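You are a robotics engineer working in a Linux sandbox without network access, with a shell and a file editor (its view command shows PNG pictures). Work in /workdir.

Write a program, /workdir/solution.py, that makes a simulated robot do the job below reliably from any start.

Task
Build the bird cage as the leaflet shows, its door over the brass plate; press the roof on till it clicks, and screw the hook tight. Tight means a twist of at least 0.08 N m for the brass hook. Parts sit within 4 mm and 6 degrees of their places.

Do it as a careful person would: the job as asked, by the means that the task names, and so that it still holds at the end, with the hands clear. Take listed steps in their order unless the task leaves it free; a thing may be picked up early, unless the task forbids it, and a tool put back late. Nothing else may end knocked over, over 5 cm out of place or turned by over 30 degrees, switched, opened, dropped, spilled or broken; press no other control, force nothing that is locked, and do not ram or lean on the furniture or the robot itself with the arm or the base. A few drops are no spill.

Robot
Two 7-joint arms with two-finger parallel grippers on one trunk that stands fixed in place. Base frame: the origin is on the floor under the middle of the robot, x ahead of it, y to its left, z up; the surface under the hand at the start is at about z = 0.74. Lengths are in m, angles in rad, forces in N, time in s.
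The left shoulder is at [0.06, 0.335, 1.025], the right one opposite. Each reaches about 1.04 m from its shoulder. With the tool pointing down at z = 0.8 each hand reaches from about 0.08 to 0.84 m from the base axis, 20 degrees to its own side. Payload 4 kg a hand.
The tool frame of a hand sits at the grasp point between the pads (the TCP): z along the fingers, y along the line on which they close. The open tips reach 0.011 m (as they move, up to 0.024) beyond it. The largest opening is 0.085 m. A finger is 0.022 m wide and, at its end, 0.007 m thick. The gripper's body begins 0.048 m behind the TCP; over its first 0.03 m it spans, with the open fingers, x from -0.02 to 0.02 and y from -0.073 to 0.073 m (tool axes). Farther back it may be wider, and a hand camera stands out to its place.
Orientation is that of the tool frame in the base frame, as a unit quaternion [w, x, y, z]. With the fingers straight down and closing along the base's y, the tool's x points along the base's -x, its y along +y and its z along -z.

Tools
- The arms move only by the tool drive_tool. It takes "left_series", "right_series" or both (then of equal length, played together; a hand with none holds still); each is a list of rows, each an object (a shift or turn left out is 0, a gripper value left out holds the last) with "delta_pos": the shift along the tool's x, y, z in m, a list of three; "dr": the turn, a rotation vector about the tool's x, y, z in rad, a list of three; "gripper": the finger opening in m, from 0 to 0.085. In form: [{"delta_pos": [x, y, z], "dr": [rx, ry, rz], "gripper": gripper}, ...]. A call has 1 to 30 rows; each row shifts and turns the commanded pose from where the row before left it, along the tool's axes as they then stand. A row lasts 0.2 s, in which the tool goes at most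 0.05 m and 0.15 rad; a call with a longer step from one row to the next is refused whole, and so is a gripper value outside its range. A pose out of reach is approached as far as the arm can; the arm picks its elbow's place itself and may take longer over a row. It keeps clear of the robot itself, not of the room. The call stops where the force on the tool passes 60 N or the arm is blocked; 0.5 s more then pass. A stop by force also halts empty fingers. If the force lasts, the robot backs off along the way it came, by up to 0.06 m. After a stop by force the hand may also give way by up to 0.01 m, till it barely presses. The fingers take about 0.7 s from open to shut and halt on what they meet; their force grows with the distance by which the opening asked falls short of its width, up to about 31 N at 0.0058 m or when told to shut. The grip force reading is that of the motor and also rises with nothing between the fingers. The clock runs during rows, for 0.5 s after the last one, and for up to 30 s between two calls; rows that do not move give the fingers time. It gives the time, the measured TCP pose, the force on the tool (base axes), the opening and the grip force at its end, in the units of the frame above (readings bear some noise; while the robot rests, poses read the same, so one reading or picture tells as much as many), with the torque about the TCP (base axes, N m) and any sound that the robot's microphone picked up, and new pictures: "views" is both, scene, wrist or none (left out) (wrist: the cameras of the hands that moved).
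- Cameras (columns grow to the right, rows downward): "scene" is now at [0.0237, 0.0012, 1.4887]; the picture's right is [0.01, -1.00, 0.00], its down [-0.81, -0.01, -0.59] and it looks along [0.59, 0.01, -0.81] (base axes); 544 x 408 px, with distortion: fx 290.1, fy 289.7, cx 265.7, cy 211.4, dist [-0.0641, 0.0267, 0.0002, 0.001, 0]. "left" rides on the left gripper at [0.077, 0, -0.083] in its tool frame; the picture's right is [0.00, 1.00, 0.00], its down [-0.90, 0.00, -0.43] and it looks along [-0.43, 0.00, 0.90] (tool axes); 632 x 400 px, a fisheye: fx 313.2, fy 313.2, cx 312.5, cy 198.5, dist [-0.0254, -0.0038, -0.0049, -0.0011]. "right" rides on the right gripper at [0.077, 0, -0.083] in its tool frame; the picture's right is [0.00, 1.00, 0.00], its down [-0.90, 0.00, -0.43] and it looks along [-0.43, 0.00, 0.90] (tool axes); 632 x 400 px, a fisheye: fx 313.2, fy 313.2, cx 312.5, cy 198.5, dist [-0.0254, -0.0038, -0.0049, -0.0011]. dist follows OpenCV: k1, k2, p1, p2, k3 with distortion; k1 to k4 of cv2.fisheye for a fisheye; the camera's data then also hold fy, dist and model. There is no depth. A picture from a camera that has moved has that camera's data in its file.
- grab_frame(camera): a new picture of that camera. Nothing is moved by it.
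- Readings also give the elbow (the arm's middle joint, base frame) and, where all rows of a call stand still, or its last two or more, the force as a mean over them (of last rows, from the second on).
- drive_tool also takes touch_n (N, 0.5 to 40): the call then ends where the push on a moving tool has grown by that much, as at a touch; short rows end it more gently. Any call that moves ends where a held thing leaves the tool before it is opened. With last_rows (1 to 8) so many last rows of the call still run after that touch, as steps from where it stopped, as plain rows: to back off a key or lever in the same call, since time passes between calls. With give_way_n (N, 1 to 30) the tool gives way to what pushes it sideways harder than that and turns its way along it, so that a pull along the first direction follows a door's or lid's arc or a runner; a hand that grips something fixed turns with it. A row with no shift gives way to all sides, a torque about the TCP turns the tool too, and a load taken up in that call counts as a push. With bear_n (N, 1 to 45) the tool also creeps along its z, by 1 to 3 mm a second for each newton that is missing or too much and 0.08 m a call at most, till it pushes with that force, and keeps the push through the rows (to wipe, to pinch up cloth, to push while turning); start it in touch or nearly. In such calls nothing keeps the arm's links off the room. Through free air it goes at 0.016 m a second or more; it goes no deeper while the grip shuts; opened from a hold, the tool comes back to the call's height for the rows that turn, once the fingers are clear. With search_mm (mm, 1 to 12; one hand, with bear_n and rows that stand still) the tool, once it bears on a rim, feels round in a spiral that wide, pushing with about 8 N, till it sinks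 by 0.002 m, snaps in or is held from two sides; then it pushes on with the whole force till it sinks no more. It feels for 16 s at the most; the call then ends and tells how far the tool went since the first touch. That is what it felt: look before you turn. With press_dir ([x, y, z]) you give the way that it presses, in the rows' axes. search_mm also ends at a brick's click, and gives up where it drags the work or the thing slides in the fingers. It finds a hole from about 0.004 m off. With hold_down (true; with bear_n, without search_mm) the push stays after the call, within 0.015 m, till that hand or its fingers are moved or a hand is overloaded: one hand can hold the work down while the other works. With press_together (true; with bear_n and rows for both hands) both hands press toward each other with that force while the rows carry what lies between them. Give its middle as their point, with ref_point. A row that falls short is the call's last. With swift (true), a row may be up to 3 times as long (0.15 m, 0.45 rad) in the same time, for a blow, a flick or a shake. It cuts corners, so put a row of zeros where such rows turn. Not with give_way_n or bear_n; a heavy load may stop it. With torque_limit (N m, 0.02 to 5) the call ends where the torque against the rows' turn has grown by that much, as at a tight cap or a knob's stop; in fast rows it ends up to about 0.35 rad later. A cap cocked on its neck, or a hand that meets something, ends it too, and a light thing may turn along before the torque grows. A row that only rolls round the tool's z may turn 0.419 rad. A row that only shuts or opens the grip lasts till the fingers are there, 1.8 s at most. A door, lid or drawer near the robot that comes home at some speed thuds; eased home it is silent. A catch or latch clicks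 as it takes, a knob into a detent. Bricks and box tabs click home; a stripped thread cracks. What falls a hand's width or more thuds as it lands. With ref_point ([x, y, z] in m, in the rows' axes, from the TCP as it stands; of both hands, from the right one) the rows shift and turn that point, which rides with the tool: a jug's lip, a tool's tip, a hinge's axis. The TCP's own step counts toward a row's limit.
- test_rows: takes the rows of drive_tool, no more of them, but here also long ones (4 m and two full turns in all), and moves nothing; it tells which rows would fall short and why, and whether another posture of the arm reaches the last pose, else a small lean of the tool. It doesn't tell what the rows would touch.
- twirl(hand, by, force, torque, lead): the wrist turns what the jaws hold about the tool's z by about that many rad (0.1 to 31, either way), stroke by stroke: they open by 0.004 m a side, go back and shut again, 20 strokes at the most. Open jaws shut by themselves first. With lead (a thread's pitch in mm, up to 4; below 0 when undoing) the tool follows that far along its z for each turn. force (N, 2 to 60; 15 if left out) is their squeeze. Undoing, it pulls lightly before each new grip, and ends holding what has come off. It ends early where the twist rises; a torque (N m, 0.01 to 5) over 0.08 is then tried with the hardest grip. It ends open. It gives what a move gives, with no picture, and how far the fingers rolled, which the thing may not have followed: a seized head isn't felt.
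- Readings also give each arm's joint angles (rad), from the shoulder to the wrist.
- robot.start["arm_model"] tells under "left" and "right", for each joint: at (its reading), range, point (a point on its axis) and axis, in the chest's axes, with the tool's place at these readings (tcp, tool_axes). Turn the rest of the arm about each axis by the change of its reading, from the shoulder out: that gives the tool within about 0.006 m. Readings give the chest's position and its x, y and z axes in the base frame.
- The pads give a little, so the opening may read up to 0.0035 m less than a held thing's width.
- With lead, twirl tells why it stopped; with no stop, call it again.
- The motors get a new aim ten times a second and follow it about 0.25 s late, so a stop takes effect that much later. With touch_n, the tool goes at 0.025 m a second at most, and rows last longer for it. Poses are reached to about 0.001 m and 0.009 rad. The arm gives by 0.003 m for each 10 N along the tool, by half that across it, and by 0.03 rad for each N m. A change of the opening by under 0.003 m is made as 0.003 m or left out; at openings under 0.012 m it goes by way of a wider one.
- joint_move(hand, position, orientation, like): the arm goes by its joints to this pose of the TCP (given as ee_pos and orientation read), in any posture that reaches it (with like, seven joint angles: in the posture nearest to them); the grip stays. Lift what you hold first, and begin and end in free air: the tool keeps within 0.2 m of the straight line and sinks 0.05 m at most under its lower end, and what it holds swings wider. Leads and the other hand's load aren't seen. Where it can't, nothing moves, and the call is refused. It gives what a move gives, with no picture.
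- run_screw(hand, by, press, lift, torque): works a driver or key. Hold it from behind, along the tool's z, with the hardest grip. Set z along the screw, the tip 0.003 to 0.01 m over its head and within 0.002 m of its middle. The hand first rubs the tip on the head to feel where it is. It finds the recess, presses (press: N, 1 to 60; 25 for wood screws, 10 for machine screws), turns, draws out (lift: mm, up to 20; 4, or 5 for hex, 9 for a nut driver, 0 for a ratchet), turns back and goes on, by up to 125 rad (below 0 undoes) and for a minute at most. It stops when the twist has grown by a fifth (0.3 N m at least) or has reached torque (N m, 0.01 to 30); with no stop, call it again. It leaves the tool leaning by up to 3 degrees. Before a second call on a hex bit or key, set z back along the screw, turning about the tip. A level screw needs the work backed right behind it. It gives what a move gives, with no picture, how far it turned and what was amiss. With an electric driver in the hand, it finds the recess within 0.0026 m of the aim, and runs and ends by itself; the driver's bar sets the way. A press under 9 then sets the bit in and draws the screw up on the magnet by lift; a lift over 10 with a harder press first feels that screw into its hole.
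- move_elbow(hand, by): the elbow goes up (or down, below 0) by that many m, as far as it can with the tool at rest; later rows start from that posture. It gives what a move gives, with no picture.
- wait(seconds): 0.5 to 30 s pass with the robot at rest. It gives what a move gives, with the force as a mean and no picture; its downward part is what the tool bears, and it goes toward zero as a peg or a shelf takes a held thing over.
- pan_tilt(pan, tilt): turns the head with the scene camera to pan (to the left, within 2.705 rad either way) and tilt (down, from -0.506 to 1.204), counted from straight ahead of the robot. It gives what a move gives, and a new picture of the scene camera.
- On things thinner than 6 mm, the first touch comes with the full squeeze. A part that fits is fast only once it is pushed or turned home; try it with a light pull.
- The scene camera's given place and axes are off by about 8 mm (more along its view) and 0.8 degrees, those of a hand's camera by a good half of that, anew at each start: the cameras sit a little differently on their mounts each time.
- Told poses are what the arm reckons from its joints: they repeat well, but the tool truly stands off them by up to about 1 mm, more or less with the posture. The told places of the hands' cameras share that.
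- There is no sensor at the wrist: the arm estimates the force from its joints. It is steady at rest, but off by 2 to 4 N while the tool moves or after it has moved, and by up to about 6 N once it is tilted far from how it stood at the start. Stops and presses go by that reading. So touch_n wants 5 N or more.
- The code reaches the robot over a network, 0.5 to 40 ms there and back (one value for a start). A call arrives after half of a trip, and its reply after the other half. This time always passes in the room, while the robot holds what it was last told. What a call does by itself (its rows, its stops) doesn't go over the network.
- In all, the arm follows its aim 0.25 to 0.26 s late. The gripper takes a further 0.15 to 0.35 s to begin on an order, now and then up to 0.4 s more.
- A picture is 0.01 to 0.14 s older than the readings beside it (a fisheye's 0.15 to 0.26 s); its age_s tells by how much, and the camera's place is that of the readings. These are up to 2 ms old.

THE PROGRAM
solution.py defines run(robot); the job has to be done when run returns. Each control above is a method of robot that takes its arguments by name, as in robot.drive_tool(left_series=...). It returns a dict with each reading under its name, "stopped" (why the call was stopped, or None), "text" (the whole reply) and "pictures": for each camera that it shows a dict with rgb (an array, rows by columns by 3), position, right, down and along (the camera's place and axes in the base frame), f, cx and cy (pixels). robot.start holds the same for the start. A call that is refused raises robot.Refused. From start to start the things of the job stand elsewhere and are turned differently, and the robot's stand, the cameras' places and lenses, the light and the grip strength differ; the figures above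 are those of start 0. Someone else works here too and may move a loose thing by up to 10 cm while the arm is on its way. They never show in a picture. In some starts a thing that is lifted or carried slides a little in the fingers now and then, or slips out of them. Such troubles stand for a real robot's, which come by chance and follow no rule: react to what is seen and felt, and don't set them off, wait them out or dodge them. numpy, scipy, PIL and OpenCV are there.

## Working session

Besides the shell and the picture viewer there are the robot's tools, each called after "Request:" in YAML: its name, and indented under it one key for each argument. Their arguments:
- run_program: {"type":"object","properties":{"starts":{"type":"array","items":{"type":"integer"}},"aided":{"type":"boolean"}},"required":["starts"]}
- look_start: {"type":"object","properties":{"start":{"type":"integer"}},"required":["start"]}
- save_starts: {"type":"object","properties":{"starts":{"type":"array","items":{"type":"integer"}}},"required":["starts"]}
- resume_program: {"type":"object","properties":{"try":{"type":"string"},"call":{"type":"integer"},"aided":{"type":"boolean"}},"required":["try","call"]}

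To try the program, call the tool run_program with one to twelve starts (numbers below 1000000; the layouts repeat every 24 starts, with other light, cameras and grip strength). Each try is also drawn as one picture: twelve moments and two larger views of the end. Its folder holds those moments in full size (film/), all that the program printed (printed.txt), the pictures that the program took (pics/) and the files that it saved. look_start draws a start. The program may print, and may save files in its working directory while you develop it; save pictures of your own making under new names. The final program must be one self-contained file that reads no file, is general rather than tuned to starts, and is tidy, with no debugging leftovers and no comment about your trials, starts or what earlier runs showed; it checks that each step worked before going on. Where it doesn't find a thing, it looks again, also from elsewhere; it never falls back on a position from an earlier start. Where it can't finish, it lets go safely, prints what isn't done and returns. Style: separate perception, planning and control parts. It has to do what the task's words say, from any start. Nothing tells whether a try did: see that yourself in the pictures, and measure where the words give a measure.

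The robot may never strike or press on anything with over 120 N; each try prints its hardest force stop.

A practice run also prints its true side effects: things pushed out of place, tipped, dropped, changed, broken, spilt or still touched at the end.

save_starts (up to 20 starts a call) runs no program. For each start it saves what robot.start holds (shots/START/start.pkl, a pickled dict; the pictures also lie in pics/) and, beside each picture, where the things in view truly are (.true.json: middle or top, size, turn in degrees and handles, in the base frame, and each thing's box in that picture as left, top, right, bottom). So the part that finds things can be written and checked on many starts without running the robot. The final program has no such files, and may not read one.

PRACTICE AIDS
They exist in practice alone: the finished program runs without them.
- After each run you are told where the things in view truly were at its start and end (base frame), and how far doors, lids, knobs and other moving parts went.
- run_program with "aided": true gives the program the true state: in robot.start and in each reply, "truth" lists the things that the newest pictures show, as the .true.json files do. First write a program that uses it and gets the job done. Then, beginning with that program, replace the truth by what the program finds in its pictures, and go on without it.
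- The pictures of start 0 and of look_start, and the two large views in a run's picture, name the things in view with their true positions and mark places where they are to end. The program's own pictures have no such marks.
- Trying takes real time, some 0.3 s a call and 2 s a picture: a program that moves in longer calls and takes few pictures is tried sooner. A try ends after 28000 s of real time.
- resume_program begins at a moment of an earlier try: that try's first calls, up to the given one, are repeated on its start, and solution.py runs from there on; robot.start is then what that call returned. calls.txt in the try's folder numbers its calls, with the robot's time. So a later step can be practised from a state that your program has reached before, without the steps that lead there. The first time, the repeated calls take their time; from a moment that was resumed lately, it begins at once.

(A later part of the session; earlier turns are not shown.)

```bash
cd /workdir && sed -n 1,40p solution.py && grep -n -i "rack" solution.py | head -50
```

```text
"""Builds the bird cage in the leaflet's order with two arms.

The file has four parts:
  models      the measured shapes of the kit's parts, the hand and the room
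  perception  finds parts in the pictures and fits their poses to the edges seen
  planning    arm postures, grips and the place to which the grille rack is drawn
  control     arm moves, and the assembly steps with their checks

Poses are 4 x 4 matrices in the base frame, in metres. Shapes are written in millimetres.
"""
import contextlib
import itertools
import math
import re
from collections import namedtuple
from functools import cached_property, lru_cache

import cv2
import numpy as np
from numpy.linalg import inv as inverse
from scipy.ndimage import gaussian_filter, gaussian_filter1d, maximum_filter
from scipy.spatial.transform import Rotation

MM = 0.001
DEG = math.pi / 180
TABLE_Z = 0.74
UP = np.array([0.0, 0.0, 1.0])


def shift(x=0.0, y=0.0, z=0.0):
    pose = np.eye(4)
    pose[:3, 3] = x, y, z
    return pose


def turn(axis, degrees):
    i, j = {"x": (1, 2), "y": (2, 0), "z": (0, 1)}[axis]
    pose = np.eye(4)
    pose[i, i] = pose[j, j] = math.cos(degrees * DEG)
    pose[j, i] = math.sin(degrees * DEG)
6:  planning    arm postures, grips and the place to which the grille rack is drawn
322:RACK = Shape([box("pine", (-100, 100), (-100, 100), (0, 18))]
904:YAWS = {FRAME: range(-44, 45, 4), PAN: range(-45, 45, 5), ROOF: range(-44, 45, 4), RACK: range(-180, 180, 4),
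922:        self.rack = Thing("grille rack", RACK)
935:        self.things = [self.frame, self.pan, self.roof, self.rack, *self.grilles, self.perch_holder, self.perch,
941:                      **{part: (self.rack, shift(0, slot, SHELF)) for part, slot in zip(self.grilles, SLOTS)}}
946:        self.holders = {self.frame: [], self.rack: list(self.grilles), self.perch_holder: [self.perch],
948:        self.slack = {self.frame: spread(1, 1, 0, 0, 0, 1), self.rack: spread(4, 0.6, 0, 1.2, 0, 0.3),
1058:        in_rack = inverse(self.rack.pose) @ part.pose
1059:        on_shelf = (abs(in_rack[:3, 3] - (0, 0, SHELF)) < (0.03, 0.1, 0.005)).all()
1060:        if part in self.grilles and on_shelf and tilt_of(in_rack) < 6:
1061:            self.put_in(part, self.rack)
1234:# Planning: grips, transfers, views and the way of the rack
1489:    """The rack's poses as it is turned on the spot, drawn straight and turned again.
1499:    """The best grip on the handle for taking the rack through its stops, and the joints to begin with."""
1511:def plan_drag(side, rack, front, things, price):
1512:    """The rack's stops on a free way to the place that price likes best, or None.
1514:    things are those that do not ride on the rack; price gives a cost for each of many rack poses.
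1516:    yaws = yaw_of(rack.pose) + np.arange(-60, 61, 5)
1518:    drawn = np.array([[drag_stops(rack.pose, yaw, distance, yaw)[2] for distance in distances] for yaw in yaws])
1522:    points = points[np.linalg.norm(points - rack.pose[:2, 3], axis=1) < 0.35]
1538:            stops = drag_stops(rack.pose, yaws[i], distances[j], yaws[k])
1539:            if plan_handle_grip(side, stops, inverse(rack.pose) @ levelled(front.pose)):
1547:def reach_price(side, rack, seats, things):
1548:    """Prices rack poses by how hard they make it to take grilles to their seats."""
1560:                    wrists = ends @ np.r_[wrist_of(inverse(rack.pose) @ raised(part.pose, lift) @ grip), 1]
1569:    """Prices rack poses by how far they are from home."""
2339:        self.rack_home = None
2351:                self.persist(self.return_rack, scene.rack)
2372:        if part is not scene.front and part in scene.holders[scene.rack]:
2373:            self.fetch_rack(step)
2379:    def fetch_rack(self, step):
2380:        """Moves the rack if this grille is out of easy reach; if it can, so that the next ones are in reach too."""
2381:        scene, side = self.scene, self.crew.arm_for(self.scene.rack).side
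2385:                     if later.part in scene.holders[scene.rack] and later.part is not scene.front]
2386:            others = scene.scenery(scene.company(scene.rack) + [scene.table])
2388:                if self.drag_rack(reach_price(side, scene.rack, dict(seats[:count]), others)):
2391:    def return_rack(self):
2392:        if self.rack_home is None:
2395:            distance, degrees = gap(self.scene.rack.pose, self.rack_home)
2396:            if (distance < 0.02 and degrees < 12) or not self.drag_rack(home_price(self.rack_home)):
2398:        distance, degrees = gap(self.scene.rack.pose, self.rack_home)
2400:            print("Not done: the grille rack is not back where it stood.")
2402:    def drag_rack(self, price):
2403:        """Draws the rack by its front grille to the place that price likes best. Returns whether there is one."""
2405:        rack, front, arm = scene.rack, scene.front, crew.arm_for(scene.rack)
2406:        riders = scene.company(rack)
2407:        stops = plan_drag(arm.side, rack, front, scene.scenery(riders + [scene.table]), price)
2410:        grip, joints = plan_handle_grip(arm.side, stops, inverse(rack.pose) @ levelled(front.pose))
2412:        if self.rack_home is None:
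```

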